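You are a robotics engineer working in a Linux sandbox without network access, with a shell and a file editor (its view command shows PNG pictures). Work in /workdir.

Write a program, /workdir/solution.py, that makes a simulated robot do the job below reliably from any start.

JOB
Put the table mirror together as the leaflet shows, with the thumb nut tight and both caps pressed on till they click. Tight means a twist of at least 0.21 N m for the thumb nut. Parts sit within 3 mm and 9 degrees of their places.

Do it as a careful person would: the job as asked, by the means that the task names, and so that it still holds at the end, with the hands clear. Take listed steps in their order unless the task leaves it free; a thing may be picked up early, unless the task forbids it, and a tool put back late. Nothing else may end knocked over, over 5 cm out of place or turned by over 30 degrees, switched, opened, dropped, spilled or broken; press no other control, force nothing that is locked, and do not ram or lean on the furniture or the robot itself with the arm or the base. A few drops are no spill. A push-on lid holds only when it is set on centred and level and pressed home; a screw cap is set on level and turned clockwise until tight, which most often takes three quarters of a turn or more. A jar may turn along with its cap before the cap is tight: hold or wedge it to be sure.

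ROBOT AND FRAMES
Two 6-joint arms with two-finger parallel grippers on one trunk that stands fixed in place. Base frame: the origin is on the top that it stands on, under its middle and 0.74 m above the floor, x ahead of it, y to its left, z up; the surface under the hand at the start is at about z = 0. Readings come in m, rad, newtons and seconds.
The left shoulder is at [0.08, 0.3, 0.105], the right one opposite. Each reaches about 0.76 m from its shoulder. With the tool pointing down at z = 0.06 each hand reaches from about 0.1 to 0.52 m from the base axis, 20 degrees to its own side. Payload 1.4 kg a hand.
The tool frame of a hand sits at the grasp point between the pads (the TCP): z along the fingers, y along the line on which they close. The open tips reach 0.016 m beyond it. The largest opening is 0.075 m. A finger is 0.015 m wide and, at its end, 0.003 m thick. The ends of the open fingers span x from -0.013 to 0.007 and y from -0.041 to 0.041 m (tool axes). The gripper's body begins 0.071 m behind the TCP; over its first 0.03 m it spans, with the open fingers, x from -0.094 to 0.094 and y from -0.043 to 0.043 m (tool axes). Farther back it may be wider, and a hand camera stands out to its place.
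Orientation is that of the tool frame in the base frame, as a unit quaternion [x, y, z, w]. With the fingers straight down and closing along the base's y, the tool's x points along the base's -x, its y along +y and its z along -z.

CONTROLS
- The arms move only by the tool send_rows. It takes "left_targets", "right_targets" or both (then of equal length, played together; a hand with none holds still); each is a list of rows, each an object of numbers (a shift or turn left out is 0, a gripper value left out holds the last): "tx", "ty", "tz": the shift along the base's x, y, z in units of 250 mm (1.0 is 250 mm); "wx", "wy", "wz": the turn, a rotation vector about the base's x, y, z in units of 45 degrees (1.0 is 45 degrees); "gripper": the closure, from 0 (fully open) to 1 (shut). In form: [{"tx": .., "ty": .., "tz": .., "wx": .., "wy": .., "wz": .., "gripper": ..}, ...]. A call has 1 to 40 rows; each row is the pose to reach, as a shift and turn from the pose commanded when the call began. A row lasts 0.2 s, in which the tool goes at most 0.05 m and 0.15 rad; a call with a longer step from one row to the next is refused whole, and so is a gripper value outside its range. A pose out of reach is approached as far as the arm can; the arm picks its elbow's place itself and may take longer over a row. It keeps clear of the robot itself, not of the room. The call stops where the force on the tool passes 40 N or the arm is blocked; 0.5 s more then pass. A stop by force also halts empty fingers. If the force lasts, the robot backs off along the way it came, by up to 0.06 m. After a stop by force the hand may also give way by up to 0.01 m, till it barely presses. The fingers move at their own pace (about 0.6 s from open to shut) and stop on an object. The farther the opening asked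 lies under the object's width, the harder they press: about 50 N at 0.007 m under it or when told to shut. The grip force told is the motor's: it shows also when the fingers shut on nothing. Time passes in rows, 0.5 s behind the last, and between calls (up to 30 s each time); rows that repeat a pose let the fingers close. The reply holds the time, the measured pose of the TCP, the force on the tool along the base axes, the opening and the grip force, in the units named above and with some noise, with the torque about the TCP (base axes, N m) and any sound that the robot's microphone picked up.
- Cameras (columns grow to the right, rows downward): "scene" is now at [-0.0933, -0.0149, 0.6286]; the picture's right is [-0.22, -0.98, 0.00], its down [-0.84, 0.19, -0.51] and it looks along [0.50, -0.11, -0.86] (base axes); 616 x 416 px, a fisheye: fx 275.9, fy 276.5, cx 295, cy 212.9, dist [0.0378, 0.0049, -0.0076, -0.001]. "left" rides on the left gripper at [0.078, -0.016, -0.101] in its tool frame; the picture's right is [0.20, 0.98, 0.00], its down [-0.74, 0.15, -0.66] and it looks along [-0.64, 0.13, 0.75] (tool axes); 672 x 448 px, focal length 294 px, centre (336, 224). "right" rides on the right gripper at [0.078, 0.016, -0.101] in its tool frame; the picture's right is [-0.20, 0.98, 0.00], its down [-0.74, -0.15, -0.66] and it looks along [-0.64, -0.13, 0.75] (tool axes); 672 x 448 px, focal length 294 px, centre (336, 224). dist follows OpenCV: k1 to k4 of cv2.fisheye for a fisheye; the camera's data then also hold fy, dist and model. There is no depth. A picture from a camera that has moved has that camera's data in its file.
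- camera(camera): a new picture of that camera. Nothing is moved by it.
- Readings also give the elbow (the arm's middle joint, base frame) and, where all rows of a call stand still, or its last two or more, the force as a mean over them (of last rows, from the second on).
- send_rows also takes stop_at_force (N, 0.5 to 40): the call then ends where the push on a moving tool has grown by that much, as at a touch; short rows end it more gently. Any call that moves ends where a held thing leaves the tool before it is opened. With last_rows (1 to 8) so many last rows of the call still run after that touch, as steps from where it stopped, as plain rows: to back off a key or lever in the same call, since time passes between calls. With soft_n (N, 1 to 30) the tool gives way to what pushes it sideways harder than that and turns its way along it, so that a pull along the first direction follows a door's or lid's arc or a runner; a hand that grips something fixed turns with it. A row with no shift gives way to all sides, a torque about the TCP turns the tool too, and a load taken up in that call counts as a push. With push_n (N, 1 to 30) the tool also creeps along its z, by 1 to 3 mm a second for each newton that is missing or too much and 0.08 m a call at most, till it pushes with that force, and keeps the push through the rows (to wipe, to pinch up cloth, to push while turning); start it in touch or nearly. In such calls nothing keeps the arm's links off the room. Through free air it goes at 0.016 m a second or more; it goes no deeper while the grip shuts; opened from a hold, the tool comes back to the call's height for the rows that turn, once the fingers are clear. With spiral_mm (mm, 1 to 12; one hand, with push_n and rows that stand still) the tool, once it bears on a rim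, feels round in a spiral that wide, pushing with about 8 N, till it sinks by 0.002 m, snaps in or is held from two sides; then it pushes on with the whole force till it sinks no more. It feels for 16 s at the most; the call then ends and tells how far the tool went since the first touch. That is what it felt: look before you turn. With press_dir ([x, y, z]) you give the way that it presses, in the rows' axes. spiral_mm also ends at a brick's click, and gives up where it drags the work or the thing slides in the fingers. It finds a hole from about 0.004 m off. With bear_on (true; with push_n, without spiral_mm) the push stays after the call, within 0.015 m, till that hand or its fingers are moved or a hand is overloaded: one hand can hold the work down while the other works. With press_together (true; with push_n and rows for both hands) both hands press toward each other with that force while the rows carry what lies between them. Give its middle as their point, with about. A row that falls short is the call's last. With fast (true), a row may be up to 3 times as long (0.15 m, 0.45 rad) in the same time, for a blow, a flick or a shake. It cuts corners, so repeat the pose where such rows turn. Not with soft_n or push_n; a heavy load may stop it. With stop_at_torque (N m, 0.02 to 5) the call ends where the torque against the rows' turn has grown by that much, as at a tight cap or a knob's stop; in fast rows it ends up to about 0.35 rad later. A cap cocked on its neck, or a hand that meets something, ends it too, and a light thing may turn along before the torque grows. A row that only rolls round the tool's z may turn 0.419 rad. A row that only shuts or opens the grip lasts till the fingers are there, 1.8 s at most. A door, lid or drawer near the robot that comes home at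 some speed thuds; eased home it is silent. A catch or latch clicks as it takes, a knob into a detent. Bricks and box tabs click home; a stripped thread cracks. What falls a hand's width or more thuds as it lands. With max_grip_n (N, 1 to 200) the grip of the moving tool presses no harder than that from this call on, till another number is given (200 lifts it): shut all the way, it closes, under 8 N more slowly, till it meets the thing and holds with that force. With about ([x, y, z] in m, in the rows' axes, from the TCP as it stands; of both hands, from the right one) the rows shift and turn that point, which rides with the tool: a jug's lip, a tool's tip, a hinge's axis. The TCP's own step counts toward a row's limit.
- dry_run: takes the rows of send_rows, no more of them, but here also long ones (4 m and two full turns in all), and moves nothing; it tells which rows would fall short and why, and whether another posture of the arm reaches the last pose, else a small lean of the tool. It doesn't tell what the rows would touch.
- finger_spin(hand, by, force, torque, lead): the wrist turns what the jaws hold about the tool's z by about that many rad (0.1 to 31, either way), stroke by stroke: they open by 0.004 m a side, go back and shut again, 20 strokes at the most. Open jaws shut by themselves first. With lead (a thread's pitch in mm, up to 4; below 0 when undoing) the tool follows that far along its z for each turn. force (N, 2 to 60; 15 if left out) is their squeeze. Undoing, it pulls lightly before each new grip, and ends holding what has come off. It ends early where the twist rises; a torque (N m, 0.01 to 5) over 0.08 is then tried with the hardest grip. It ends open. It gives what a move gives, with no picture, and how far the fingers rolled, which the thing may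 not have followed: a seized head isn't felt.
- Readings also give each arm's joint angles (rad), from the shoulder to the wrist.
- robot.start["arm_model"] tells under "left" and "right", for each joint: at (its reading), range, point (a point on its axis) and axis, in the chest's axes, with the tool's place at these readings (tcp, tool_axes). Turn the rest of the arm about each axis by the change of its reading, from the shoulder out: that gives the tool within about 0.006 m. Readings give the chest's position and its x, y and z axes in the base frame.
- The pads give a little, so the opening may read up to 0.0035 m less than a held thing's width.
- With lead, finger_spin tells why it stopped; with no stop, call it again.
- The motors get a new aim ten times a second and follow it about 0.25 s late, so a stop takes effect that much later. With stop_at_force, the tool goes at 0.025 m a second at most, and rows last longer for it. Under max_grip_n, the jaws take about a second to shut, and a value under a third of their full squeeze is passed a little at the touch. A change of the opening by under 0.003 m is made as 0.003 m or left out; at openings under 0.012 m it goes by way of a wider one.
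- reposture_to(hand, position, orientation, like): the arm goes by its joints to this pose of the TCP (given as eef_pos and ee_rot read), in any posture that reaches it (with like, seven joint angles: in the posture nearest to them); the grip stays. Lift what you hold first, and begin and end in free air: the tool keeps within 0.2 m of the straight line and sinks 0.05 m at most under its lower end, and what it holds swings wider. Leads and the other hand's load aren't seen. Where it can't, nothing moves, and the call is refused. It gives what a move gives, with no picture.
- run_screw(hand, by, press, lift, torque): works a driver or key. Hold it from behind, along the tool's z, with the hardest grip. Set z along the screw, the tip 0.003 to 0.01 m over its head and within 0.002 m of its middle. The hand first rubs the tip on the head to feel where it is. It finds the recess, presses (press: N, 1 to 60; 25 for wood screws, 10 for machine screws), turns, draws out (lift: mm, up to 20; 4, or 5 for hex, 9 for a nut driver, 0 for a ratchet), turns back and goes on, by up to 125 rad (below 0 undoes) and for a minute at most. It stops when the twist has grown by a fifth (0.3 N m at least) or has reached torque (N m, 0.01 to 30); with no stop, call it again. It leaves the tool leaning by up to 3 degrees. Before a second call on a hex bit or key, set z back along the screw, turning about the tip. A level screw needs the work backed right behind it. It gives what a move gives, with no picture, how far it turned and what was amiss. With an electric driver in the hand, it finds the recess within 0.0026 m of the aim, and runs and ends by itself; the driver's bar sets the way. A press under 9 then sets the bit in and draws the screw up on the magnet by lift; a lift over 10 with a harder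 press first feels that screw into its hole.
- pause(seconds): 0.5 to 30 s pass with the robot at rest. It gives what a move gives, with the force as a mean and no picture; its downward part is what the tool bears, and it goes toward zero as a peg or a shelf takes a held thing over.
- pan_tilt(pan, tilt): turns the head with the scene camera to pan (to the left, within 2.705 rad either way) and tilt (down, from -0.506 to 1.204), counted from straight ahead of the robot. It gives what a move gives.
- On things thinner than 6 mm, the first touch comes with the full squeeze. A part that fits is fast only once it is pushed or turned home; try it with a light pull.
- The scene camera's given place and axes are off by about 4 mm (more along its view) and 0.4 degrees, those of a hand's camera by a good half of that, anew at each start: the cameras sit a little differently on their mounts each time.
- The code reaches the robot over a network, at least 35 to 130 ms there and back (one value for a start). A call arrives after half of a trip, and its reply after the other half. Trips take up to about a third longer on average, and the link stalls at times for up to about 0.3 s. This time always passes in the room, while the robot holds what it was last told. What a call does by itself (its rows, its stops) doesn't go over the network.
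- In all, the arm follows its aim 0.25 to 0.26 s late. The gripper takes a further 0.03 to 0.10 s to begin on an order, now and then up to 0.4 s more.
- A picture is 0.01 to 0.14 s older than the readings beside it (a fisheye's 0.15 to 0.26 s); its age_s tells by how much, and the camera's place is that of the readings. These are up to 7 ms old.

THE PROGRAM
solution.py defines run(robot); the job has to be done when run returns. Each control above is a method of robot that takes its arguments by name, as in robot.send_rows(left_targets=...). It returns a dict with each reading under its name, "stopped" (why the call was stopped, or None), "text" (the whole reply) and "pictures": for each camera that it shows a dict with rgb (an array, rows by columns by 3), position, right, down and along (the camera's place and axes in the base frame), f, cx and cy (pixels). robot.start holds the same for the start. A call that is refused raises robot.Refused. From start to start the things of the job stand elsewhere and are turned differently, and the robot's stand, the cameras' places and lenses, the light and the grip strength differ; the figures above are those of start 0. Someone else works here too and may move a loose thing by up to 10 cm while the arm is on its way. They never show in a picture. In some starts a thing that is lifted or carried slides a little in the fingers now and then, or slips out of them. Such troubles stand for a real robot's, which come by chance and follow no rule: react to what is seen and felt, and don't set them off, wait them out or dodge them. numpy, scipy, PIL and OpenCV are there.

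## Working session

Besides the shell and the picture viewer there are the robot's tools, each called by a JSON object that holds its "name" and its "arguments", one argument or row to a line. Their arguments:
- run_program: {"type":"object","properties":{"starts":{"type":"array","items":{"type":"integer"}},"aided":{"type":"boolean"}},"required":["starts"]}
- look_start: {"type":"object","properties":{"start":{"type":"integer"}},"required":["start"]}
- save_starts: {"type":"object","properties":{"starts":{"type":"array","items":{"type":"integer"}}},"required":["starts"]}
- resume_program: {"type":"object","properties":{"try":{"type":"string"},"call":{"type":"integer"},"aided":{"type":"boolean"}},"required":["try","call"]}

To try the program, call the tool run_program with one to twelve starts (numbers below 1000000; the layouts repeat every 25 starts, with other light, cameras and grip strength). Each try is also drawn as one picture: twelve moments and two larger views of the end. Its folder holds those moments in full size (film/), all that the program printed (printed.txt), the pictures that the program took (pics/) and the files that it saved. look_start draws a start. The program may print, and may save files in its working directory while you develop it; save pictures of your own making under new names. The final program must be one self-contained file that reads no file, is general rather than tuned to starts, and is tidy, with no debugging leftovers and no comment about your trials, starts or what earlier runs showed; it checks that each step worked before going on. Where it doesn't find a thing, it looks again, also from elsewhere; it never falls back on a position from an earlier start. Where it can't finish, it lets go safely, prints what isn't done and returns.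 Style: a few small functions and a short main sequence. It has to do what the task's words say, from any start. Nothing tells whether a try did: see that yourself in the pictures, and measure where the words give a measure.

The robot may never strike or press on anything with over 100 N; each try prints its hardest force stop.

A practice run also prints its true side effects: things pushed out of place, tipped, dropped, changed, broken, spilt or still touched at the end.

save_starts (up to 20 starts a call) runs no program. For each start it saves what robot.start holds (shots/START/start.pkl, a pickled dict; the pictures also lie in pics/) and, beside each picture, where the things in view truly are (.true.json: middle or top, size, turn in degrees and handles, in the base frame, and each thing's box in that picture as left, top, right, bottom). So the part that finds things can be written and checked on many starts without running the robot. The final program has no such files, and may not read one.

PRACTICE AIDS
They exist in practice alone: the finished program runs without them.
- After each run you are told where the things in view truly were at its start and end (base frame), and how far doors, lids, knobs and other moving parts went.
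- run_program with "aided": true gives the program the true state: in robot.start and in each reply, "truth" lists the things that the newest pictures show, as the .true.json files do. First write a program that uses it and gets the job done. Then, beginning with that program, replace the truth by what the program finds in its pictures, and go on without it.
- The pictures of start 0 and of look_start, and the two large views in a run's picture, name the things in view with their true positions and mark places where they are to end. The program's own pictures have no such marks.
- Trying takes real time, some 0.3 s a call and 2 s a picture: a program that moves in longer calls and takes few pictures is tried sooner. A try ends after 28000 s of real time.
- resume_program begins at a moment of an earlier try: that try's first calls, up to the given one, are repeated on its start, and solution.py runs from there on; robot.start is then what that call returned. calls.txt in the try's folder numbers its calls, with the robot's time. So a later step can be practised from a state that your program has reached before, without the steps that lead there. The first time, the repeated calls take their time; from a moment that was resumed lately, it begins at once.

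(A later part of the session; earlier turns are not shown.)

```bash
cd /workdir && tail -n 3 src/e_vision.py; cat src/f_hand.py; sed -n 1,50p src/g_world.py; cat src/h_plan.py
```

```text
        return Fit(pose, information, found @ tells / (lit @ tells + 1e-9), sum(lit * tells > 0) + 1e-9, lit @ (found - 0.4))


def between(stops, count):
    """Evenly spaced points from each stop to the next."""
    return np.vstack([np.linspace(a, b, count) for a, b in zip(stops, stops[1:])])


# Balls (middle and radius) that cover the gripper behind its fingers, and the mast of the head.
PALM = np.array([(x, y, -85, 17) for x in (-80, -55, -30, -5) for y in (-27, -9, 9, 27)]
                + [(-44, 0, -115, 36), (-44, 0, -145, 36), (15, 0, -112, 20), (45, 0, -116, 20)]) * MM
# The robot keeps its body clear of the fingers as if they were fully open.
SPREAD = np.array([(x, y * sign, z) for x, y, z in ((-94, 64, -88), (-42, 64, -88), (10, 64, -88), (-64, 60, -50), (7, 60, -50),
                                                    (-15, 44, -10), (0, 40, 14)) for sign in (-1, 1)]) * MM
MAST = np.linspace((0, 0, 0, 0.048), (-0.08, 0, 0.4, 0.03), 12)
FINGER_POINTS = np.vstack([between(np.r_[loop, loop[:1]], 2 + int(np.ptp(loop[:, 0]) / 12))
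                           for loop in between(FINGER_LOOPS, 3).reshape(-1, 4, 3)[1::2]]) * MM
TIP = FINGER_LOOPS[:2, :2].reshape(-1, 3) * MM
PLAY = spread(0.4, 0.08)
REACH = np.array([0.4, 0.4, 0.35, 0.25, 0.2, 0.12])  # about how far a turn of each joint moves the hand


def closure(opening):
    return float(np.clip(1 - opening / OPEN, 0, 1))


class Arm(Linkage):
    """One arm with its gripper. q are its readings; angles are what the joints truly have."""

    def __init__(self, start, side, belief):
        super().__init__(start, side)
        self.side, self.belief, self.held, self.snags = side, belief, None, []
        self.q, self.opening = self.inverse(self.start_tool), start[side + "_grip_width"]
        self.heading, self.slack, self.pressed, self.refuge = np.zeros(6), np.zeros(6), np.zeros(6), self.q
        picture = start["pictures"][side]
        self.mount = inv(self.start_tool) @ camera_pose(picture)
        belief.arms[side] = self
        belief.define(side + " base", frame(), spread(0, 0))
        belief.loosen(side + " base", spread(3, [0.7, 1.2, 0.7]), frame(self.pivots[0]))
        belief.define(side + " offset", np.zeros(6), np.array([15, 15, 18, 60, 50, 50]) * 1e-3)
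        belief.define(side + " sag", np.array([0, 0.8, 2.5, 6, 9, 1]) * 1e-3, np.array([0.1, 1, 1, 3, 3, 1]) * 1e-3)
        belief.define(side + " slack", -np.array([2.5, 0.8, 0.5, 0.5, 1, 1]) * 1e-3, np.r_[1.5, [0.7] * 5] * 1e-3)
        belief.define(side, frame(), PLAY, side + " base")
        belief.define(side + " camera", self.mount, spread(2, 0.3), side)
        belief.define("hand " + side, frame(), spread(0.15, 0.1), side)

    def terms(self, q):
        return (self.side + " offset", 1), (self.side + " sag", self.gravity(q)), (self.side + " slack", self.slack)

    def bend(self, q):
        """True joint angles less the readings."""
        return sum(self.belief.value[term] * factor for term, factor in self.terms(q))

    def angles(self):
        return self.q + self.bend(self.q)

    def tool_at(self, angles):
        return self.belief.value[self.side + " base"] @ self.forward(angles) @ self.belief.value[self.side]

    def solve(self, tool):
        return self.inverse(inv(self.belief.value[self.side + " base"]) @ tool @ inv(self.belief.value[self.side]))

    def room_to_move(self, angles):
        return self.leeway(angles - self.bend(self.q))

    def moved(self, q):
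        """Takes in new readings."""
        change, self.q = q - self.q, q
        self.slack = np.clip(self.slack + change / np.maximum(-self.belief.value[self.side + " slack"], 1e-3), -1, 1)
        self.belief.fade(self.side, np.exp(-min(norm(change), 0.01) * 8 - norm(change) * 3), PLAY)

    def balls(self, angles):
        """Middles and radii of balls over base and upper arm (8), forearm (8), wrist, palm and camera."""
        links, share = self.links(angles), np.eye(6)
        limbs = np.r_[share[:1], between(share[1:4], 7), share[4:5]] @ carry(links, self.pivots[:, None])[..., 0, :]
        motor = carry(links[..., 3, :, :], self.pivots[4:5] + 0.07 * X)
        hand = np.r_[PALM, np.c_[carry(self.mount, square(9, 9, -12) * MM), [14 * MM] * 4]]
        middles = np.concatenate([limbs, motor, carry(self.tool_at(angles), hand[:, :3])], -2)
        return middles, np.r_[[0.05] * 8, [0.042] * 8, 0.035, hand[:, 3]]


# ---------------------------------------------------------------- the world

LOOSE = ("foot", "crossbar", "column", "cap 1", "cap 2", "nut")
FIXED = ("leaflet", "rack", "holder")
STORED = {"post 1": ("holder", frame([0.033, 0, 0.008])), "post 2": ("holder", frame([-0.033, 0, 0.008])),
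          "mirror": ("rack", frame(Z * 0.08))}
WIDTH = {"foot": 10, "column": 25.5, "crossbar": 23, "nut": 29, "post": 16, "mirror": 12.6, "cap": 22.8}
IN_STAND, SEATED = spread([0.6, 0.4, 0.3], [1, 0.6, 0.7]), spread([0.5, 0.5, 1.2], [1.5, 1.5, 2.5])
ON_TABLE = spread([3, 3, 0.1], [0.1, 0.1, 3])
PADS = frame(Z * 8 * MM)
PARK = np.array([0, -0.6, 1.8, 1.33, np.pi / 2, 0])
ABSENT = 0.3  # a thing is gone if less than this share of it shows in its colour


class World:
    """The robot with all that it knows of the room."""

    def __init__(self, robot):
        self.robot, self.belief, self.rng = robot, Belief(), np.random.default_rng(0)
        self.arms = {side: Arm(robot.start, side, self.belief) for side in SIDES}
        self.missing, self.unsure, self.handled, self.done = set(LOOSE + FIXED), set(), set(), set()
        self.places = [arm.start_tool[:3, 3] for arm in self.arms.values()] + [(-0.08, 0.44, 0), (-0.08, -0.44, 0)]
        self.tints, self.plays, self.last_seen, self.guesses, self.clicked, self.setbacks = {}, {}, {}, [], False, 0
        self.belief.define("head", frame(), spread(0, 0))
        self.belief.define("scene camera", frame(), spread([4, 4, 6], 0.5), "head")
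        for name in FIXED + LOOSE:
            self.put(name, frame())
        for name, (stand, pose) in STORED.items():
            self.mount(name, stand, pose)

    def poses(self, *without):
        """Where all things are that have been found, but for these and what rides on them."""
        return {name: self.belief.pose(name) for name in (*FIXED, *LOOSE, *STORED)
                if self.missing.union(without).isdisjoint(self.belief.lineage(name))}

    def riders(self, name):
        """Where the things are that sit on one, as seen from it."""
        return {other: self.belief.relate(name, other)[0] for other in SEATS
                if name in self.belief.lineage(other)[1:] and other not in self.missing}

    def offset(self, name, goal):
        return unframe(inv(goal) @ self.belief.pose(name))

    def load(self, arm):
        """Points all over what an arm holds, in the tool's frame."""
        return arm.held and np.vstack([carry(self.belief.relate(arm.side, name)[0], shape_of(name).points[::12])
                                       for name in (arm.held, *self.riders(arm.held))])

    def handle(self, name):
        """What a thing is taken by: the foot by the nut, once that is tight."""
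# ---------------------------------------------------------------- planning

def behind_leaflet(world, points):
    """Where the wall may be: just behind the leaflet, but no nearer than the hands were at the start."""
    leaflet = world.belief.pose("leaflet")
    hands = [carry(inv(leaflet) @ arm.start_tool, SPREAD)[:, 1].max() - 0.01 for arm in world.arms.values()]
    return ((points[..., :2] - leaflet[:2, 3]) @ leaflet[:2, 1] > max(0.115, *hands)) & ("leaflet" not in world.missing)


def from_shoulders(world, points):
    """How far points are from the upright axis of the nearer arm."""
    return np.min([norm(points[..., :2] - arm.pivots[0, :2], axis=-1) for arm in world.arms.values()], 0)


class Room:
    """Height map of what stands on the table, grown cell by cell so that balls can be looked up."""

    CELL, CORNER, SIZE = 2.5 * MM, np.array([-0.35, -0.8]), (540, 640)

    def __init__(self, world, poses):
        self.world = world
        heights = self.walls(world) * np.int16(1000)
        for name, pose in {**poses, "stand": frame()}.items():
            points = carry(pose, shape_of(name).points)
            np.maximum.at(heights, self.cells(points), (points[:, 2] / MM).astype(np.int16))
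        maps, kernels = [heights], [cv2.getStructuringElement(k, (3, 3)) for k in (cv2.MORPH_CROSS, cv2.MORPH_RECT)]
        for k in range(28):
            maps.append(cv2.dilate(maps[-1], kernels[k % 2]))
        self.maps = np.array(maps)

    @classmethod
    def cells(cls, points):
        cells = np.clip(np.round((points[..., :2] - cls.CORNER) / cls.CELL), 0, np.array(cls.SIZE) - 1).astype(int)
        return cells[..., 0], cells[..., 1]

    @classmethod
    def walls(cls, world):
        """Bars the space behind the leaflet, and all that is not near a place where a thing has been."""
        outside = np.ones(cls.SIZE, np.uint8)
        cv2.fillConvexPoly(outside, cv2.convexHull(np.int32(np.c_[cls.cells(np.array(world.places))[::-1]])), 0)
        grid = np.moveaxis(np.indices(cls.SIZE), 0, -1) * cls.CELL + cls.CORNER
        return (cv2.distanceTransform(outside, cv2.DIST_L2, 5) * cls.CELL > 0.15) | behind_leaflet(world, grid)

    def above(self, points, radii):
        """Height of balls over what is under or beside them."""
        growth = np.clip(np.ceil(radii / self.CELL - 0.01), 0, len(self.maps) - 1).astype(int)
        return points[..., 2] - self.maps[(growth, *self.cells(points))] * MM

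    def free(self, arm, angles, margin, opening, load=None, other=None):
        """Which postures keep this margin to the room, and are clear of the robot itself."""
        margin = np.reshape(margin, (-1, 1))
        points = [(FINGER_POINTS + Y * width / 2) * [1, sign, 1] for width in np.ravel(opening) for sign in (-1, 1)]
        tools, (middles, radii) = arm.tool_at(angles), arm.balls(angles)
        points = carry(tools, np.vstack(points + ([] if load is None else [load])))
        free = (self.above(points, margin) > margin - 2 * MM).all(1)
        for wide, deep in ((0.6, 1), (0.85, 0.8), (1, 0.53)):
            free &= (self.above(middles[:, 4:], wide * (radii[4:] + margin)) > deep * (radii[4:] + margin)).all(1)
        partner = self.world.partner(arm)
        fixed = np.r_[np.column_stack(partner.balls(partner.angles() if other is None else other)), MAST]
        fixed[:-len(MAST), 3] += np.where(np.arange(len(fixed) - len(MAST)) < 8, 0.012, 0.028)
        points = np.hstack([carry(tools, SPREAD), points[:, ::12]])
        middles, radii = np.hstack([middles, points]), np.r_[radii, np.full(points.shape[1], 0.005)]
        gaps = cdist(middles.reshape(-1, 3), fixed[:, :3]) - fixed[:, 3]
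        free &= (gaps.min(1).reshape(len(angles), -1) > radii + 0.012 + margin).all(1)
        own = norm(middles[:, 16:, None] - middles[:, None, :6], axis=-1).min(2) - radii[0] - radii[16:]
        return free & (own > 0.002).all(1) & (arm.room_to_move(angles) > 0.035)

    def route(self, arm, goal, opening, load, margin):
        """Joint waypoints from the arm's posture to the goal, or None. Trees grow from both ends till they meet."""
        ends, rng = np.array([arm.angles(), goal]), self.world.rng

        def advance(start, end):
            angles = np.linspace(start, end, int(norm((end - start) * REACH) / 0.008) + 2)
            away = cdist(angles * REACH, ends * REACH).min(1)
            free = self.free(arm, angles, np.clip(0.2 * away, 2 * MM, margin), opening, load) | (away < 8 * MM)
            return angles[np.argmin(np.r_[free[1:], False])]

        def grow(tree, target):
            branch = tree[cdist([branch[-1] * REACH for branch in tree], [target * REACH]).argmin()]
            tree.append(branch + [advance(branch[-1], target)])
            return tree[-1]

        def shortened(stops):
            kept = [0]
            while kept[-1] < len(stops) - 1:
                kept.append(next((k for k in range(len(stops) - 1, kept[-1] + 1, -1)
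                                  if np.allclose(advance(stops[kept[-1]], stops[k]), stops[k])), kept[-1] + 1))
            return [stops[k] for k in kept]

        trees, target = [[[end]] for end in ends], goal
        for k in range(200):
            near, far = trees[k % 2], trees[1 - k % 2]
            out = grow(near, target)
            back = grow(far, out[-1])
            if np.allclose(out[-1], back[-1]):
                return shortened((out + back[-2::-1])[::-1 if k % 2 else 1])
            target = far[rng.integers(len(far))][-1] + rng.normal(size=6) * rng.uniform(0.05, 0.3)
        return None


def grasps(name, height, yaws, pitches, x=0, back=0):
    """Tool poses in a part's frame, by style and by the part's symmetry; x and height are the pads'."""
    return [turns(name) @ frame(np.array([x, 0, height]) * MM, Z * yaw * DEG) @ spin(np.pi - pitch * DEG, Y)
            @ frame(-Z * (8 + back) * MM) for yaw in yaws for pitch in pitches]


def askew(styles):
    """The same grasps with the pads at a slant, for tight corners. The part swings square as they close."""
    slanted = [(style, spin(yaw * DEG) @ style @ PADS @ frame(-Z * abs(roll) / 3 * MM, X * roll * DEG) @ inv(PADS))
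               for style in styles for roll in (-18, -9, 0, 9, 18) for yaw in range(-24, 25, 8)]
    return [new for old, new in slanted if old[0, :, 1] @ new[0, :, 1] > np.cos(18.5 * DEG)]


# The grasps in which a part can be fitted, and those that only serve to bring it nearer or to right it.
FITTING = {
    "foot": grasps("foot", 50, range(0, 180, 20), (0, 20, 35)),
    "column": grasps("column", 33, [15], (0, 15, 30, 45)),
    "crossbar": grasps("crossbar", 9.5, [0], (0, 12, -15)) + grasps("crossbar", 11, [0], (24, 36, -30)),
    "nut": grasps("nut", 11, [15], [0]),
    "post": grasps("post", 42, [0, 90], (0, 15, 25, 35, 45, -20, -35)),
    "mirror": grasps("mirror", 0, [0], (0, 15, 25, 35, 45, -20, -35), back=8)
    + grasps("mirror", 0, [0], (25, 40, 55, -30), back=35),
    "cap": grasps("cap", 12, [0], (15, 22, 30, -20, -32)) + grasps("cap", 13, [0], (38, 45)),
}
STEEP = [sign * pitch for pitch in (50, 70, 90, 140, 160, 180) for sign in (1, -1)]
MAKESHIFT = {
    "foot": [],
    "column": grasps("column", 30, [15], STEEP[:6], back=3) + askew(grasps("column", 33, [15], (45, -40))),
    "crossbar": grasps("crossbar", 18, range(0, 360, 90), (0, 20, 40), x=80) + grasps("crossbar", 18, [90], STEEP, 80, 3),
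    "nut": grasps("nut", 11, [15], [20]) + grasps("nut", 6, [15], STEEP, back=3)
    + askew(grasps("nut", 12.5, [15], (30, 43, -30, -40))),
    "post": grasps("post", 48, [0, 90], STEEP[:6], back=3),
    "mirror": [],
    "cap": grasps("cap", 10, [0], STEEP + [115, -115], back=3)
    + askew(grasps("cap", 13, [0], (32, 45, -35)) + grasps("cap", 10, [0], (55, 90, 125, -55, -90, -125, 145, -145), back=4)),
}
GRASPS = {name: np.array(FITTING[name] + MAKESHIFT[name]) for name in FITTING}
# How a part can rest on the table: tipped by so many degrees toward a direction; and how much further
# it may be tipped when it is let go.
RESTS = {"foot": ([(0, 0)], 0), "column": ([(0, 15), (90, 15)], 10), "crossbar": ([(0, 90), (90, 90), (180, 90)], 15),
         "nut": ([(0, 15), (90, 15), (180, 15)], 15), "post": ([(0, 0), (90, 0), (90, 90)], 4), "mirror": ([], 0),
         "cap": ([(0, 0), (90, 0), (180, 0)], 15)}
# The steps in the leaflet's order: what the part sits on, its seat there (x, z), and its way into the seat.
SEATS = {"column": ("foot", 0, 16, 71), "crossbar": ("foot", 0, 66, 21), "nut": ("foot", 0, 75.7, 11.3),
         "post 1": ("crossbar", 80, 9.7, 22), "post 2": ("crossbar", -80, 9.7, 22), "mirror": ("crossbar", 0, 95.5, 22),
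         "cap 1": ("post 1", 0, 94, 8), "cap 2": ("post 2", 0, 94, 8)}
STEPS = ("foot", *SEATS)
DEPTH = {"holder": 18, "rack": 12}
REST = {"nut": 7.7 * MM, "cap": 1 * MM}  # how far over its seat a part rests till it is turned or pressed
HOVER = 10 * MM
EASY = 3  # the usual effort of a step
RELAY = 3  # the effort of setting a part down on the way and taking it anew
BLIND = 9  # the effort of working on a cap with the mirror between it and the camera


def seat_on_parent(step):
    """The x axes of the posts and caps point toward the mirror."""
    _, x, z, _ = SEATS[step]
    return frame(np.array([x, 0, z]) * MM, Z * np.pi * (x > 0))


def seat_on_foot(world, step):
    if step == "foot" or step in world.done:
        return world.belief.relate("foot", step)[0]
    return seat_on_foot(world, SEATS[step][0]) @ seat_on_parent(step)


def seat(world, step):
    """Where a part belongs now. The mirror goes between the tops of the posts, however these lean."""
    if step == "mirror":
        a, b = ((world.belief.pose(post) @ frame(Z * 0.102))[:3, 3] for post in ("post 1", "post 2"))
        return frame((a + b) / 2 - Z * 0.0162, Z * np.arctan2(a[1] - b[1], a[0] - b[0]))
    return world.belief.pose(SEATS[step][0]) @ seat_on_parent(step)


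def lift_for(world, name):
    """How far a part must rise to be clear of what it stands on or in."""
    parent = world.belief.parent[name]
    return (0 if parent is None else DEPTH.get(parent) or SEATS[name][3]) * MM + HOVER


def gape(name):
    """How far the fingers open beside a part, or beside the nut on the foot."""
    return (WIDTH["nut" if name == "foot" else kind(name)] + 20) * MM


def styles_of(world, name):
    """The grasps for a part as it is now."""
    if world.handle(name) == kind(name):
        return GRASPS[kind(name)]
    return world.belief.value["nut"] @ GRASPS["nut"][0].reshape(2, -1, 4, 4).swapaxes(0, 1)


def effort(arm, name, poses, holds, lift, room=None):
    """How awkward it is to hold a part at these poses and straight above; infinite where it can't be."""
    tools = poses @ holds
    costs, slant = np.full(tools.shape[:-2], np.inf), abs(tools[..., 2, 1])
    tips = (tools[..., 2, :3] @ TIP.T).min(-1) + tools[..., 2, 3] - slant * gape(name) / 2
    fine = (tools[..., 2, 2] < -0.5) & (slant < 0.4) & (tips > 1.4 * MM)
    if not fine.any():
        return costs
    tools = tools[fine]
    low, high = arm.solve(tools), arm.solve(frame(Z * lift) @ tools)
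    leeway = np.minimum(arm.room_to_move(low), arm.room_to_move(high))
    cost = np.where(leeway > 0.05, 0.08 / np.clip(leeway - 0.03, 0.01, 0.4), np.inf)
    cost += np.interp(norm(tools[:, :2, 3] - arm.pivots[0, :2], axis=-1), [0.1, 0.19, 0.8], [2, 0.3, 1.2])
    cost += 1.5 * (1 + tools[:, 2, 2]) + 0.3 * (tools[:, 2, 0] > 0.1) + 2 * abs(tools[:, 2, 1])
    cost += sum(3 * np.exp(-(norm(low - snag, axis=-1) / 0.4) ** 2) for snag in arm.snags)
    for angles, margin, penalty in ((low, 0, np.inf), (high, 0, np.inf), (low, 3 * MM, 1)):
        live = np.isfinite(cost)
        if room and live.any():
            free = room.free(arm, angles[live], margin, (WIDTH[kind(name)] * MM, gape(name)), other=PARK)
            cost[live] += np.where(free, 0, penalty)
    costs[fine] = cost
    return costs + BLIND * (kind(name) == "cap") * (poses[..., 2, 3] > 0.1) * (holds[..., 0, 0] > 0.5)


def efforts(world, name, poses, lift, room=None, seating=False, thorough=False):
    """Effort of holding a part at these poses, by arm and style of grasp. A cap is seated across the mirror."""
    styles, count = styles_of(world, name)[:, ::1 + (seating and kind(name) == "cap")], len(FITTING[kind(name)])
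    costs = np.full(poses.shape[:-2] + (2, len(styles)), np.inf)
    for group in (slice(count), slice(count, count if seating else None)):
        if thorough or np.isinf(costs).all():
            costs[..., group] = np.stack([effort(arm, name, poses[..., None, None, :, :], styles[group], lift, room).min(-1)
                                          for arm in world.arms.values()], -2)
    costs[..., count:] += 1
    return costs + 2 * RELAY * np.maximum(0, np.arccos(np.clip(-styles[:, 0, 2, 2], -1, 1)) - 1)


def seat_efforts(world, step, seats, room=None):
    return efforts(world, step, seats, SEATS[step][3] * MM + HOVER, room, seating=True)


def pick_efforts(world, name, poses, thorough=False):
    """The same for taking a part from among things at these poses."""
    room = Room(world, {other: pose for other, pose in poses.items() if name not in world.belief.lineage(other)})
    return efforts(world, name, poses[name], lift_for(world, name), room, thorough=thorough)


def least(costs):
    return costs.min((-1, -2))


def step_effort(step, picks, seats):
    """Effort of a whole step. Posts and mirror can't be set down on the way."""
    direct = least(picks + seats)
    return direct if step in STORED else np.minimum(direct, least(picks) + least(seats) + RELAY)


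def spots(world, name, room, yaws, rest=np.eye(4)):
    """Places on a grid at which a part would rest on free table."""
    places = np.mgrid[0.1:0.5:0.02, -0.36:0.37:0.02, 0:1].reshape(3, -1).T
    places = frame(places[:, None], np.outer(yaws, Z) * DEG).reshape(-1, 4, 4)
    points = carry(places @ rest, shape_of(name).hull) * [1, 1, 0]
    points = np.concatenate([points * share + places[:, None, :3, 3] * (1 - share) for share in (1, 0.6, 0.2)], 1)
    return places[((from_shoulders(world, points) > 0.11) & (room.above(points, np.array(0.015)) >= 0)).all(1)]


def site_effort(world, site, steps, picks):
    """Effort of these steps with the foot at a site, undoing them in thought from the last to the first."""
    start = world.poses()
    poses = {**start, **{step: site @ seat_on_foot(world, step) for step in STEPS[:STEPS.index(steps[-1]) + 1]}}
    room, total = Room(world, poses), 0
    if not all(room.free(arm, PARK[None], 15 * MM, OPEN, other=PARK) for arm in world.arms.values()):
        return np.inf
    for step in reversed(steps):
        if np.isfinite(total):
            place, poses[step] = poses[step], start[step]
            seats = seat_efforts(world, step, place, Room(world, poses))
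            total += step_effort(step, pick_efforts(world, step, poses), seats)
    if np.isfinite(total) and not np.allclose(site[:2, 3], start["foot"][:2, 3]):
        total += least(picks["foot"] + pick_efforts(world, "foot", poses))
    return total


def choose_site(world, steps):
    """Where the foot should stand so that these steps are within easy reach, or None if no place suits."""
    picks = {name: pick_efforts(world, name, {**world.poses("foot", *steps[:k]), name: world.belief.pose(name)})
             for k, name in enumerate(steps)}
    picks["foot"] = pick_efforts(world, "foot", world.poses())
    here = world.belief.pose("foot") @ turns("foot")[:1 if world.riders("foot") else 2]
    if world.done and site_effort(world, here[0], steps, picks) < EASY * len(steps):
        return here[0]
    sites = np.r_[here, spots(world, "foot", Room(world, world.poses("foot")), range(0, 360, 15))]
    costs = -1.0 * (np.arange(len(sites)) < len(here))
    for step in sorted(steps, key=lambda step: step not in STORED):
        live = np.isfinite(costs)
        if live.any():
            seats = seat_efforts(world, step, sites[live] @ seat_on_foot(world, step))
            costs[live] += step_effort(step, picks[step], seats)
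    tried = [(np.inf, -1)]
    while np.isfinite(costs.min()) and len(tried) < 80 and np.isfinite([cost for cost, _ in tried]).sum() < 6:
        k = costs.argmin()
        tried.append((site_effort(world, sites[k], steps, picks), k))
        costs[norm((sites - sites[k])[:, :2] @ [0.06, 0, 0, 1], axis=1) < 0.03] += 0.5
        costs[k] = np.inf
    cost, k = min(tried)
    return sites[k] if np.isfinite(cost) else None
```

```bash
cd /workdir && cat src/j_skills.py src/k_main.py
```

```text
# ---------------------------------------------------------------- handling

EXITS = np.array([(0, 0, -1), (0.6, 0, -0.8), (1, 0, -0.2), (-0.6, 0, -0.8)])
SUNK = {"crossbar": 4, "nut": 9}  # a part is in once it is less than so many millimetres over its seat; else 5
COARSE, FAIR = spread([2.5, 2.5, 2], [2, 2, 3]), spread([1.6, 1.2, 1.2], [1.5, 1.5, 2.5])


def ranked(costs):
    """Where the finite costs are, the lowest first."""
    return np.argsort(costs, None)[:np.isfinite(costs).sum()]


def choices(world, name, costs):
    """Arms and styles of grasp by rising effort; after setbacks, in a somewhat shuffled order."""
    for k in ranked(costs + world.rng.uniform(0, 0.3 * max(world.setbacks - 1, 0), costs.shape))[:30]:
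        yield world.arms[SIDES[k // costs.shape[1]]], k % costs.shape[1]
    raise Trouble(f"the {name} is out of reach")


def clear_way(room, arm, start, end, name):
    """Whether the hand, open for a part, can go straight from one pose to another."""
    return room.free(arm, arm.solve(line(start, end, 0.008)), 0, gape(name), other=PARK).all()


def doorways(world, arm, tool, name):
    """Poses from which the open hand can go straight to a grasp, and to which it can withdraw."""
    room, exits = Room(world, world.poses()), np.r_[EXITS, [tool[2, :3]]]
    doors = tool @ frame(np.vstack([exits * depth for depth in (0.04, 0.055, 0.07, 0.085, 0.1, 0.03)]))
    for margin in (12 * MM, 6 * MM, 2 * MM):
        for door in doors[room.free(arm, arm.solve(doors), margin, [0, gape(name), OPEN], other=PARK)]:
            if clear_way(room, arm, tool, door, name):
                yield door


def way_in(world, arm, name, holds):
    """The easiest of these tool poses in a part's frame to which there is a free way, and its doorway; or None."""
    pose = world.belief.pose(name)
    costs = effort(arm, name, pose, holds, lift_for(world, name), Room(world, world.poses(name)))
    return next(((holds[k], door) for k in ranked(costs) for door in doorways(world, arm, pose @ holds[k], name)), None)


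def withdraw(world, arm, name):
    """Opens the fingers and draws the hand back from a part."""
    world.grip(arm, gape(name))
    tool = world.belief.pose(arm.side)
    world.glide(arm, next(doorways(world, arm, tool, name), tool @ frame(-Z * 0.03)))


def seize(world, arm, name):
    """Shuts the fingers, and makes sure that they have the part."""
    world.grip(arm, 0)
    if not -4 < arm.opening / MM - WIDTH[world.handle(name)] < 5:
        world.unsure.add(name)
        withdraw(world, arm, name)
        raise Trouble(f"the fingers have missed the {name}")


def raised(arm, tool, lift):
    """The pose so far above another, with as much to spare as the arm's reach allows."""
    poses = frame(np.outer(lift + np.array([0, 5, 10, 15]) * MM, Z)) @ tool
    return poses[(arm.room_to_move(arm.solve(poses[1:])) > 0.05).sum()]


def steer(world, arm, mover, goal, tolerance, *needed):
    """Looks and corrects till the tool or its load is at the goal, a function that gives the pose."""
    for looks in range(6):
        if arm.held:
            world.unsettle(arm.held, 1)
        world.look(arm, *needed)
        seen = world.belief.pose(mover)
        for attempt in range(6):
            if (abs(world.offset(mover, goal())) < tolerance * (1 + 0.2 * attempt)).all():
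                if not attempt or norm(world.offset(mover, seen)[:2]) < looks * tolerance[0]:
                    return
                break
            world.glide(arm, goal() @ world.belief.relate(mover, arm.side)[0])
    raise Trouble(f"the {arm.side} hand does not get to its place")


def reach_for(world, arm, name, holds):
    """Brings the open fingers round a part, in the easiest of these tool poses in its frame."""
    belief = world.belief
    for attempt in range(3):
        way = way_in(world, arm, name, holds)
        if way is None:
            raise Trouble(f"no free way to the {name}")
        hold, door = way
        if attempt and clear_way(Room(world, world.poses()), arm, belief.pose(arm.side), belief.pose(name) @ hold, name):
            break
        world.approach(arm, arm.solve(door), gape(name))
        world.look(arm, name)
    world.glide(arm, frame(Z * MM) @ belief.pose(name) @ hold)
    steer(world, arm, arm.side, lambda: belief.pose(name) @ hold, FAIR, name)
    return hold


def squaring(name, hold):
    """How a part swings between the closing pads till its flats lie on them."""
    flats = GRASPS[kind(name)][0, :, :3, 1] @ hold[:3, :3]
    turn = np.cross(flats[flats[:, 1].argmax()], Y) * (kind(name) in ("column", "nut", "cap"))
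    return PADS @ frame(turn=turn) @ inv(PADS)


def pick(world, name, costs):
    """Takes a part and lifts it clear."""
    belief, styles = world.belief, styles_of(world, name)
    arm, style = next((arm, k) for arm, k in choices(world, name, costs) if way_in(world, arm, name, styles[k]))
    hold, lift = reach_for(world, arm, name, styles[style]), lift_for(world, name)
    world.handled.add(name)
    seize(world, arm, name)
    arm.held, swing = name, squaring(name, hold)
    belief.attach(name, arm.side)
    belief.value[name], hold = swing @ belief.value[name], hold @ inv(swing)
    belief.loosen(name, spread([0.7, 2, 0.7], [3, 1, 3]), hold)
    belief.insist(name, arm.side, hold, spread([9, 0.2, 9], [0.5, 9, 0.5]))
    world.glide(arm, raised(arm, belief.pose(arm.side), lift), pace=0.008)
    world.unsettle(name, 2)
    world.look(arm, name)
    return arm


def carry_effort(world, arm, poses, lift, room=None):
    """Effort of bringing the held part to these poses as it is held, for each turn that it allows."""
    return effort(arm, arm.held, poses[..., None, :, :], turns(arm.held) @ inv(world.belief.value[arm.held]), lift, room)


def bring(world, arm, pose, lift):
    """Carries the held part to above a pose."""
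    costs = carry_effort(world, arm, pose, lift, Room(world, world.poses(arm.held)))
    costs = np.minimum(costs, carry_effort(world, arm, pose, lift) + 2 * BLIND)
    if np.isinf(costs.min()):
        raise Trouble(f"the place for the {arm.held} is out of reach")
    tool = pose @ turns(arm.held)[costs.argmin()] @ inv(world.belief.value[arm.held])
    world.approach(arm, arm.solve(raised(arm, tool, lift)))


def lower(world, arm, goal, way, lag):
    """Lowers the held part bit by bit till it lags so far behind, then eases off."""
    belief, height = world.belief, way + 2 * MM
    tool = goal @ inv(belief.value[arm.held])
    while height > -2.5 * MM and belief.pose(arm.held)[2, 3] - goal[2, 3] < height + lag:
        height = max(height - (4 if height > way - 5 * MM else 10) * MM, -3 * MM)
        world.glide(arm, frame(Z * height) @ tool, pace=0.004, press=True)
    world.glide(arm, belief.pose(arm.side))


def release(world, arm, parent, pose):
    """Lets go of the held part, which should come to rest at this pose, withdraws and looks at it."""
    name, arm.held = arm.held, None
    world.last_seen[name] = pose[:3, 3]
    if parent:
        world.mount(name, parent, inv(world.belief.pose(parent)) @ pose)
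    else:
        world.put(name, pose)
    withdraw(world, arm, name)
    world.look(arm, name)


def set_down(world, arm, spot, rest):
    """Lets go of the held part at one pose on the table, from which it should settle into the other."""
    name = arm.held

    def goal():
        return turned_like(spot, world.belief.pose(name), name)

    bring(world, arm, spot, HOVER)
    steer(world, arm, name, lambda: frame(Z * 8 * MM) @ goal(), COARSE, name)
    lower(world, arm, goal(), 6 * MM, 3 * MM)
    release(world, arm, None, rest)


def insert(world, arm, parent, place, way):
    """Puts the held part into its place, a function that gives the pose, from so far above."""
    name, bases, sunk = arm.held, world.belief.lineage(parent), SUNK.get(kind(arm.held), 5)
    fine = spread([0.7, 0.7, 1.6], [1, 1, 0.7 * MM / shape_of(name).radius / DEG])

    def goal():
        return turned_like(place(), world.belief.pose(name), name)

    def within(aside, above):
        error = world.offset(name, goal())
        return norm(error[:2]) < aside * MM and error[2] < above * MM

    bring(world, arm, place(), way + HOVER)
    for _ in range(3):
        world.jostle(0.5)
        steer(world, arm, name, lambda: frame(Z * (way + 3 * MM)) @ goal(), fine, bases[-1], parent, name)
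        lower(world, arm, goal(), way, 5 * MM)
        if not within(5, sunk):
            if kind(name) != "cap":
                world.command(arm, [{}] * 3, push_n=5, spiral_mm=4, press_dir=[0, 0, -1])
            world.jostle(3)
            world.unsettle(name, 3)
            world.look(arm, bases[-1], parent, name)
        if within(5, sunk) or kind(name) == "cap" and within(1.4, 9):  # a cap slides down its bevel once it is let go
            world.jostle(1)
            return release(world, arm, parent, frame(Z * REST.get(kind(name), 0)) @ place())
        world.rise(arm, max(way + 4 * MM - world.offset(name, goal())[2], 3 * MM))
    raise Trouble(f"the {name} does not go into its place")


def halfway(world, arm, seats=None):
    """Where to let go of the held part and how it then rests, to be taken on to where these efforts apply."""
    name, room, options = arm.held, Room(world, world.poses(arm.held)), [(np.inf,)]
    ways, spare = RESTS[kind(name)]

    def total(places, loose, rest, room=None):
        onward = efforts(world, name, places @ rest, HOVER, room)
        onward = 0 if seats is None else np.minimum(least(onward + seats), least(onward) + 3 * RELAY)
        return carry_effort(world, arm, places @ loose, HOVER, room).min(-1) + onward

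    for (tip, yaw), tilt in itertools.product(ways, sorted({0, spare, -spare}, key=abs)):
        loose, rest = resting(name, tip + tilt, yaw), resting(name, tip, yaw)
        places = spots(world, name, room, np.arange(0, 360 if tip or tilt else 360 / shape_of(name).symmetry, 30), rest)
        places = world.rng.permutation(places[np.isfinite(carry_effort(world, arm, places @ loose, HOVER)).any(-1)])[:600]
        if len(places) and min(option[0] for option in options) > 3 * RELAY:
            places = places[np.argsort(total(places, loose, rest))[:80]]
            costs = total(places, loose, rest, room) + tip / 90 + abs(tilt) / 15
            options.append((costs.min(), places[costs.argmin()] @ loose, places[costs.argmin()] @ rest))
    cost, *poses = min(options, key=lambda option: option[0])
    if np.isinf(cost):
        raise Trouble(f"no free spot for the {name}")
    return poses


def fetch(world, step):
    """Gets a part into a grasp that suits its seat, setting it down on the way where need be."""
    lift, lean = SEATS[step][3] * MM + HOVER, {"nut": 25, "mirror": 60, "post": 55}.get(kind(step), 48) * DEG
    for _ in range(5):
        room = Room(world, world.poses(step))
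        seats = seat_efforts(world, step, seat(world, step), room)
        if np.isinf(seats).all():
            raise Trouble(f"the seat of the {step} is out of reach")
        onward = np.minimum(seats, least(seats) + (np.inf if step == "mirror" else 1.5 * RELAY))
        arm = world.holder() or pick(world, step, pick_efforts(world, step, world.poses(), thorough=True) + onward)
        if step == "mirror" or (-world.belief.value[step][2, 2] > np.cos(lean)
                                and carry_effort(world, arm, seat(world, step), lift, room).min() < least(seats) + 2 * RELAY):
            return arm
        set_down(world, arm, *halfway(world, arm, seats))
    raise Trouble(f"no grasp of the {step} suits its seat")


# ---------------------------------------------------------------- fastening

TWIST = 0.34  # N m beyond the arm's own friction: safely tight, and well short of stripping the thread
PITCH = 1 * MM / (2 * np.pi)
FINGERTIPS = np.concatenate(grasps("cap", 18, (0, 30, 60), (0, 15, 25, 35, 45), back=6.5)) @ frame(-X * 5 * MM)


def over_nut(world, yaws):
    """Tool poses that hold the nut when it is turned to these angles in the room."""
    middle = world.belief.pose("foot")[:3, 3] + Z * world.belief.value["nut"][2, 3]
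    return frame(middle, np.multiply.outer(yaws, Z)) @ GRASPS["nut"][0, 0]


def plan_stroke(world):
    """The arm, the angles at which its clockwise stroke begins and ends, and where its wrist is unrolled."""
    yaws, room, options = np.arange(0, 720, 15) * DEG, Room(world, world.poses("nut")), []
    for side, arm in world.arms.items():
        tools = over_nut(world, yaws)
        costs, rolls = effort(arm, "nut", tools, frame(), HOVER, room), abs(arm.solve(tools)[:, 5])
        for first, count in itertools.product(range(24), (4, 6, 8, 10, 12)):
            span = slice(first, first + count + 1)
            options.append((costs[span].mean() + rolls[span].min() - 0.1 * count, side,
                            yaws[first + count], yaws[first], yaws[span][rolls[span].argmin()]))
    cost, side, *angles = min(options)
    if np.isinf(cost):
        raise Trouble("no hand can turn the nut")
    return world.arms[side], *angles


def on_flats(world, yaw):
    """The nearest angle at which the pads lie on flats of the nut."""
    return yaw + (unframe(world.belief.pose("nut"))[5] - yaw + 15 * DEG) % (30 * DEG) - 15 * DEG


def swivel(world, arm, start, end, push=0, pace=0.12, **options):
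    """Turns the hand about the nut's axis while pushing down. Gives the reply."""
    path = arm.solve(over_nut(world, np.linspace(start, end, 2 + int(abs(end - start) / pace))[1:]))
    return world.follow(arm, [angles + arm.give(angles, push) for angles in path], press=push > 0, **options)


def let_go_of_nut(world, arm, start):
    """Opens the fingers after a turn that began at this angle. Gives the angle at which it ended."""
    belief, near = world.belief, start - np.pi / 2
    yaw = near - world.offset(arm.side, over_nut(world, near))[5]
    height = max(belief.value["nut"][2, 3] + (yaw - start) * PITCH, seat_on_parent("nut")[2, 3])
    world.mount("nut", "foot", frame(Z * height, Z * (yaw - unframe(belief.pose("foot"))[5])))
    swivel(world, arm, yaw, yaw, opening=gape("nut"))
    belief.loosen("foot", spread([1, 1, 0], [0, 0, 3]))
    world.unsettle("crossbar", 1)
    return yaw


def run_down(world, arm, start, end, wary):
    """Turns the nut till the twist rises, if wary in pieces, as the foot may turn along. Gives whether it rose."""
    push, pace = (8, 0.07) if wary else (4, 0.12)
    swivel(world, arm, start, start, push)
    stops = np.linspace(start, end, 2 + wary * int((start - end) / (30 * DEG)))
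    for piece in zip(stops, stops[1:]):
        reply = swivel(world, arm, *piece, push, pace, stop_at_torque=0.2)
        if reply["stopped"] or reply[arm.side + "_moment"][2] > 0.19:
            return True
    return False


def cinch(world, arm, start, yaw):
    """Turns the nut in small steps while feeling the twist. Gives the last angle and whether it is tight."""
    def step(k, push):
        return swivel(world, arm, yaw - 2 * DEG * (k - 1), yaw - 2 * DEG * k, push)[arm.side + "_moment"][2]

    swivel(world, arm, start, yaw + 10 * DEG)
    friction = np.mean([step(k, 0) for k in range(-4, 1)][1:])
    world.grip(arm, 0)
    for k in range(24):
        twist = step(k, min(6 + 0.6 * k, 14)) - friction
        if twist > TWIST or k > 7 and twist < 0.08:
            break
    return let_go_of_nut(world, arm, yaw), twist > TWIST


def tighten(world):
    """Runs the nut down stroke by stroke, and tightens it."""
    def above_seat():
        return world.offset("nut", seat(world, "nut"))[2]

    arm, first, last, unrolled = plan_stroke(world)
    yaw = on_flats(world, first - 10 * DEG)
    reach_for(world, arm, "nut", inv(world.belief.pose("nut")) @ over_nut(world, np.array([yaw])))
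    for stroke in range(int(10 * 2 * np.pi / (first - last))):
        seize(world, arm, "nut")
        stopped = run_down(world, arm, yaw, last, above_seat() < 1.7 * MM)
        yaw, tight = let_go_of_nut(world, arm, yaw), False
        if stopped or stroke % 3 == 0:
            world.look(arm, "foot", "nut")
        if stopped and above_seat() < 3 * MM:
            yaw, tight = cinch(world, arm, yaw, on_flats(world, unrolled + 10 * DEG))
        if tight:
            withdraw(world, arm, "nut")
            return world.look(arm, "foot")
        end, yaw = yaw, on_flats(world, first - 10 * DEG)
        swivel(world, arm, end, yaw)
    raise Trouble("the nut does not get tight")


def press_home(world, name):
    """Presses a cap down with the shut fingers till it clicks."""
    belief, room = world.belief, Room(world, world.poses(name))
    costs = np.array([effort(arm, name, belief.pose(name), FINGERTIPS, 2 * HOVER, room) for arm in world.arms.values()])
    parked = [[norm(arm.angles() - PARK) < 0.1] for arm in world.arms.values()]
    arm, k = next(choices(world, name, costs + 0.3 * np.array(parked)))
    world.approach(arm, arm.solve(frame(Z * 2 * HOVER) @ belief.pose(name) @ FINGERTIPS[k]), 0)
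    steer(world, arm, arm.side, lambda: frame(Z * 5 * MM) @ belief.pose(name) @ FINGERTIPS[k], FAIR, "foot", name)
    touch = belief.pose(name) @ FINGERTIPS[k]
    world.glide(arm, frame(-Z * 2 * MM) @ touch, pace=0.003, press=True)
    for force in range(7, 36, 4):
        if not world.clicked:
            world.follow(arm, [arm.solve(touch) + arm.give(arm.solve(touch), force)], press=True)
    world.follow(arm, [arm.solve(touch)])
    world.rise(arm, 2 * HOVER)
    world.jostle(1)
    if not world.clicked:
        world.unsure.add(name)
        raise Trouble(f"the {name} has not clicked")


# ---------------------------------------------------------------- the job

def put_away(world):
    """Puts a held part back in its stand or on the table."""
    arm = world.holder()
    if arm and arm.held in STORED:
        stand, pose = STORED[arm.held]
        insert(world, arm, stand, lambda: world.belief.pose(stand) @ pose, DEPTH[stand] * MM)
    elif arm:
        set_down(world, arm, *halfway(world, arm))


def place_foot(world):
    """Stands the foot where the work that is left can be reached, or else that up to the nut."""
    put_away(world)
    steps, poses = [step for step in SEATS if step not in world.done], world.poses()
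    site = choose_site(world, steps)
    if site is None and "nut" in steps:
        site = choose_site(world, steps[:steps.index("nut") + 1])
    if site is None or np.allclose(site, poses["foot"]):
        return
    if np.allclose(site[:2, 3], poses["foot"][:2, 3]):
        return world.put("foot", site)
    costs = pick_efforts(world, "foot", poses) + pick_efforts(world, "foot", {**poses, "foot": site})
    set_down(world, pick(world, "foot", costs), site, site)


def is_seated(world, step):
    """Whether a part sits on its seat, but for the way that fastening takes it down."""
    above, upright = world.offset(step, seat(world, step))[2], world.belief.pose(step)[2, 2] > np.cos(8 * DEG)
    return (world.belief.parent[step] == SEATS[step][0] and above < REST.get(kind(step), 0) + 3.5 * MM
            and (upright or step == "mirror"))


def fit_part(world, step):
    """Puts a part on its seat, and fastens it if it is the nut or a cap. One that keeps failing is taken anew."""
    anew = world.setbacks % 3 == 2
    if world.holder() and (anew or world.holder().held != step):
        put_away(world)
    if not is_seated(world, step) or anew and kind(step) == "cap":
        insert(world, fetch(world, step), SEATS[step][0], lambda: seat(world, step), SEATS[step][3] * MM)
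    if not is_seated(world, step):
        raise Trouble(f"the {step} does not sit right")
    if step == "nut":
        tighten(world)
    if kind(step) == "cap" and not world.clicked:
        press_home(world, step)


def assemble(world):
    """Does the leaflet's steps in turn, looking round before each and trying again after a setback."""
    for _ in range(40):
        left = [step for step in STEPS if step not in world.done]
        if not left or world.setbacks > 5:
            return
        try:
            search(world)
            step = next(step for step in STEPS if step not in world.done)
            if step == "foot" or step in ("column", "post 1", "mirror") and not world.holder() and not is_seated(world, step):
                place_foot(world)
            if step != "foot":
                fit_part(world, step)
            world.done.add(step)
            world.setbacks, world.clicked, world.guesses = 0, False, []
            print(f"done: {step}")
        except (Trouble, world.robot.Refused) as trouble:
            world.setbacks += 1
            print(f"setback: {trouble}")


def run(robot):
    world = World(robot)
    for stage in (wake_up, survey, assemble, put_away, World.park):
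        try:
            stage(world)
        except (Trouble, robot.Refused) as trouble:
            print(f"setback: {trouble}")
    left = [step for step in STEPS if step not in world.done]
    print("not done: " + ", ".join(left) if left else "the mirror is assembled")
```

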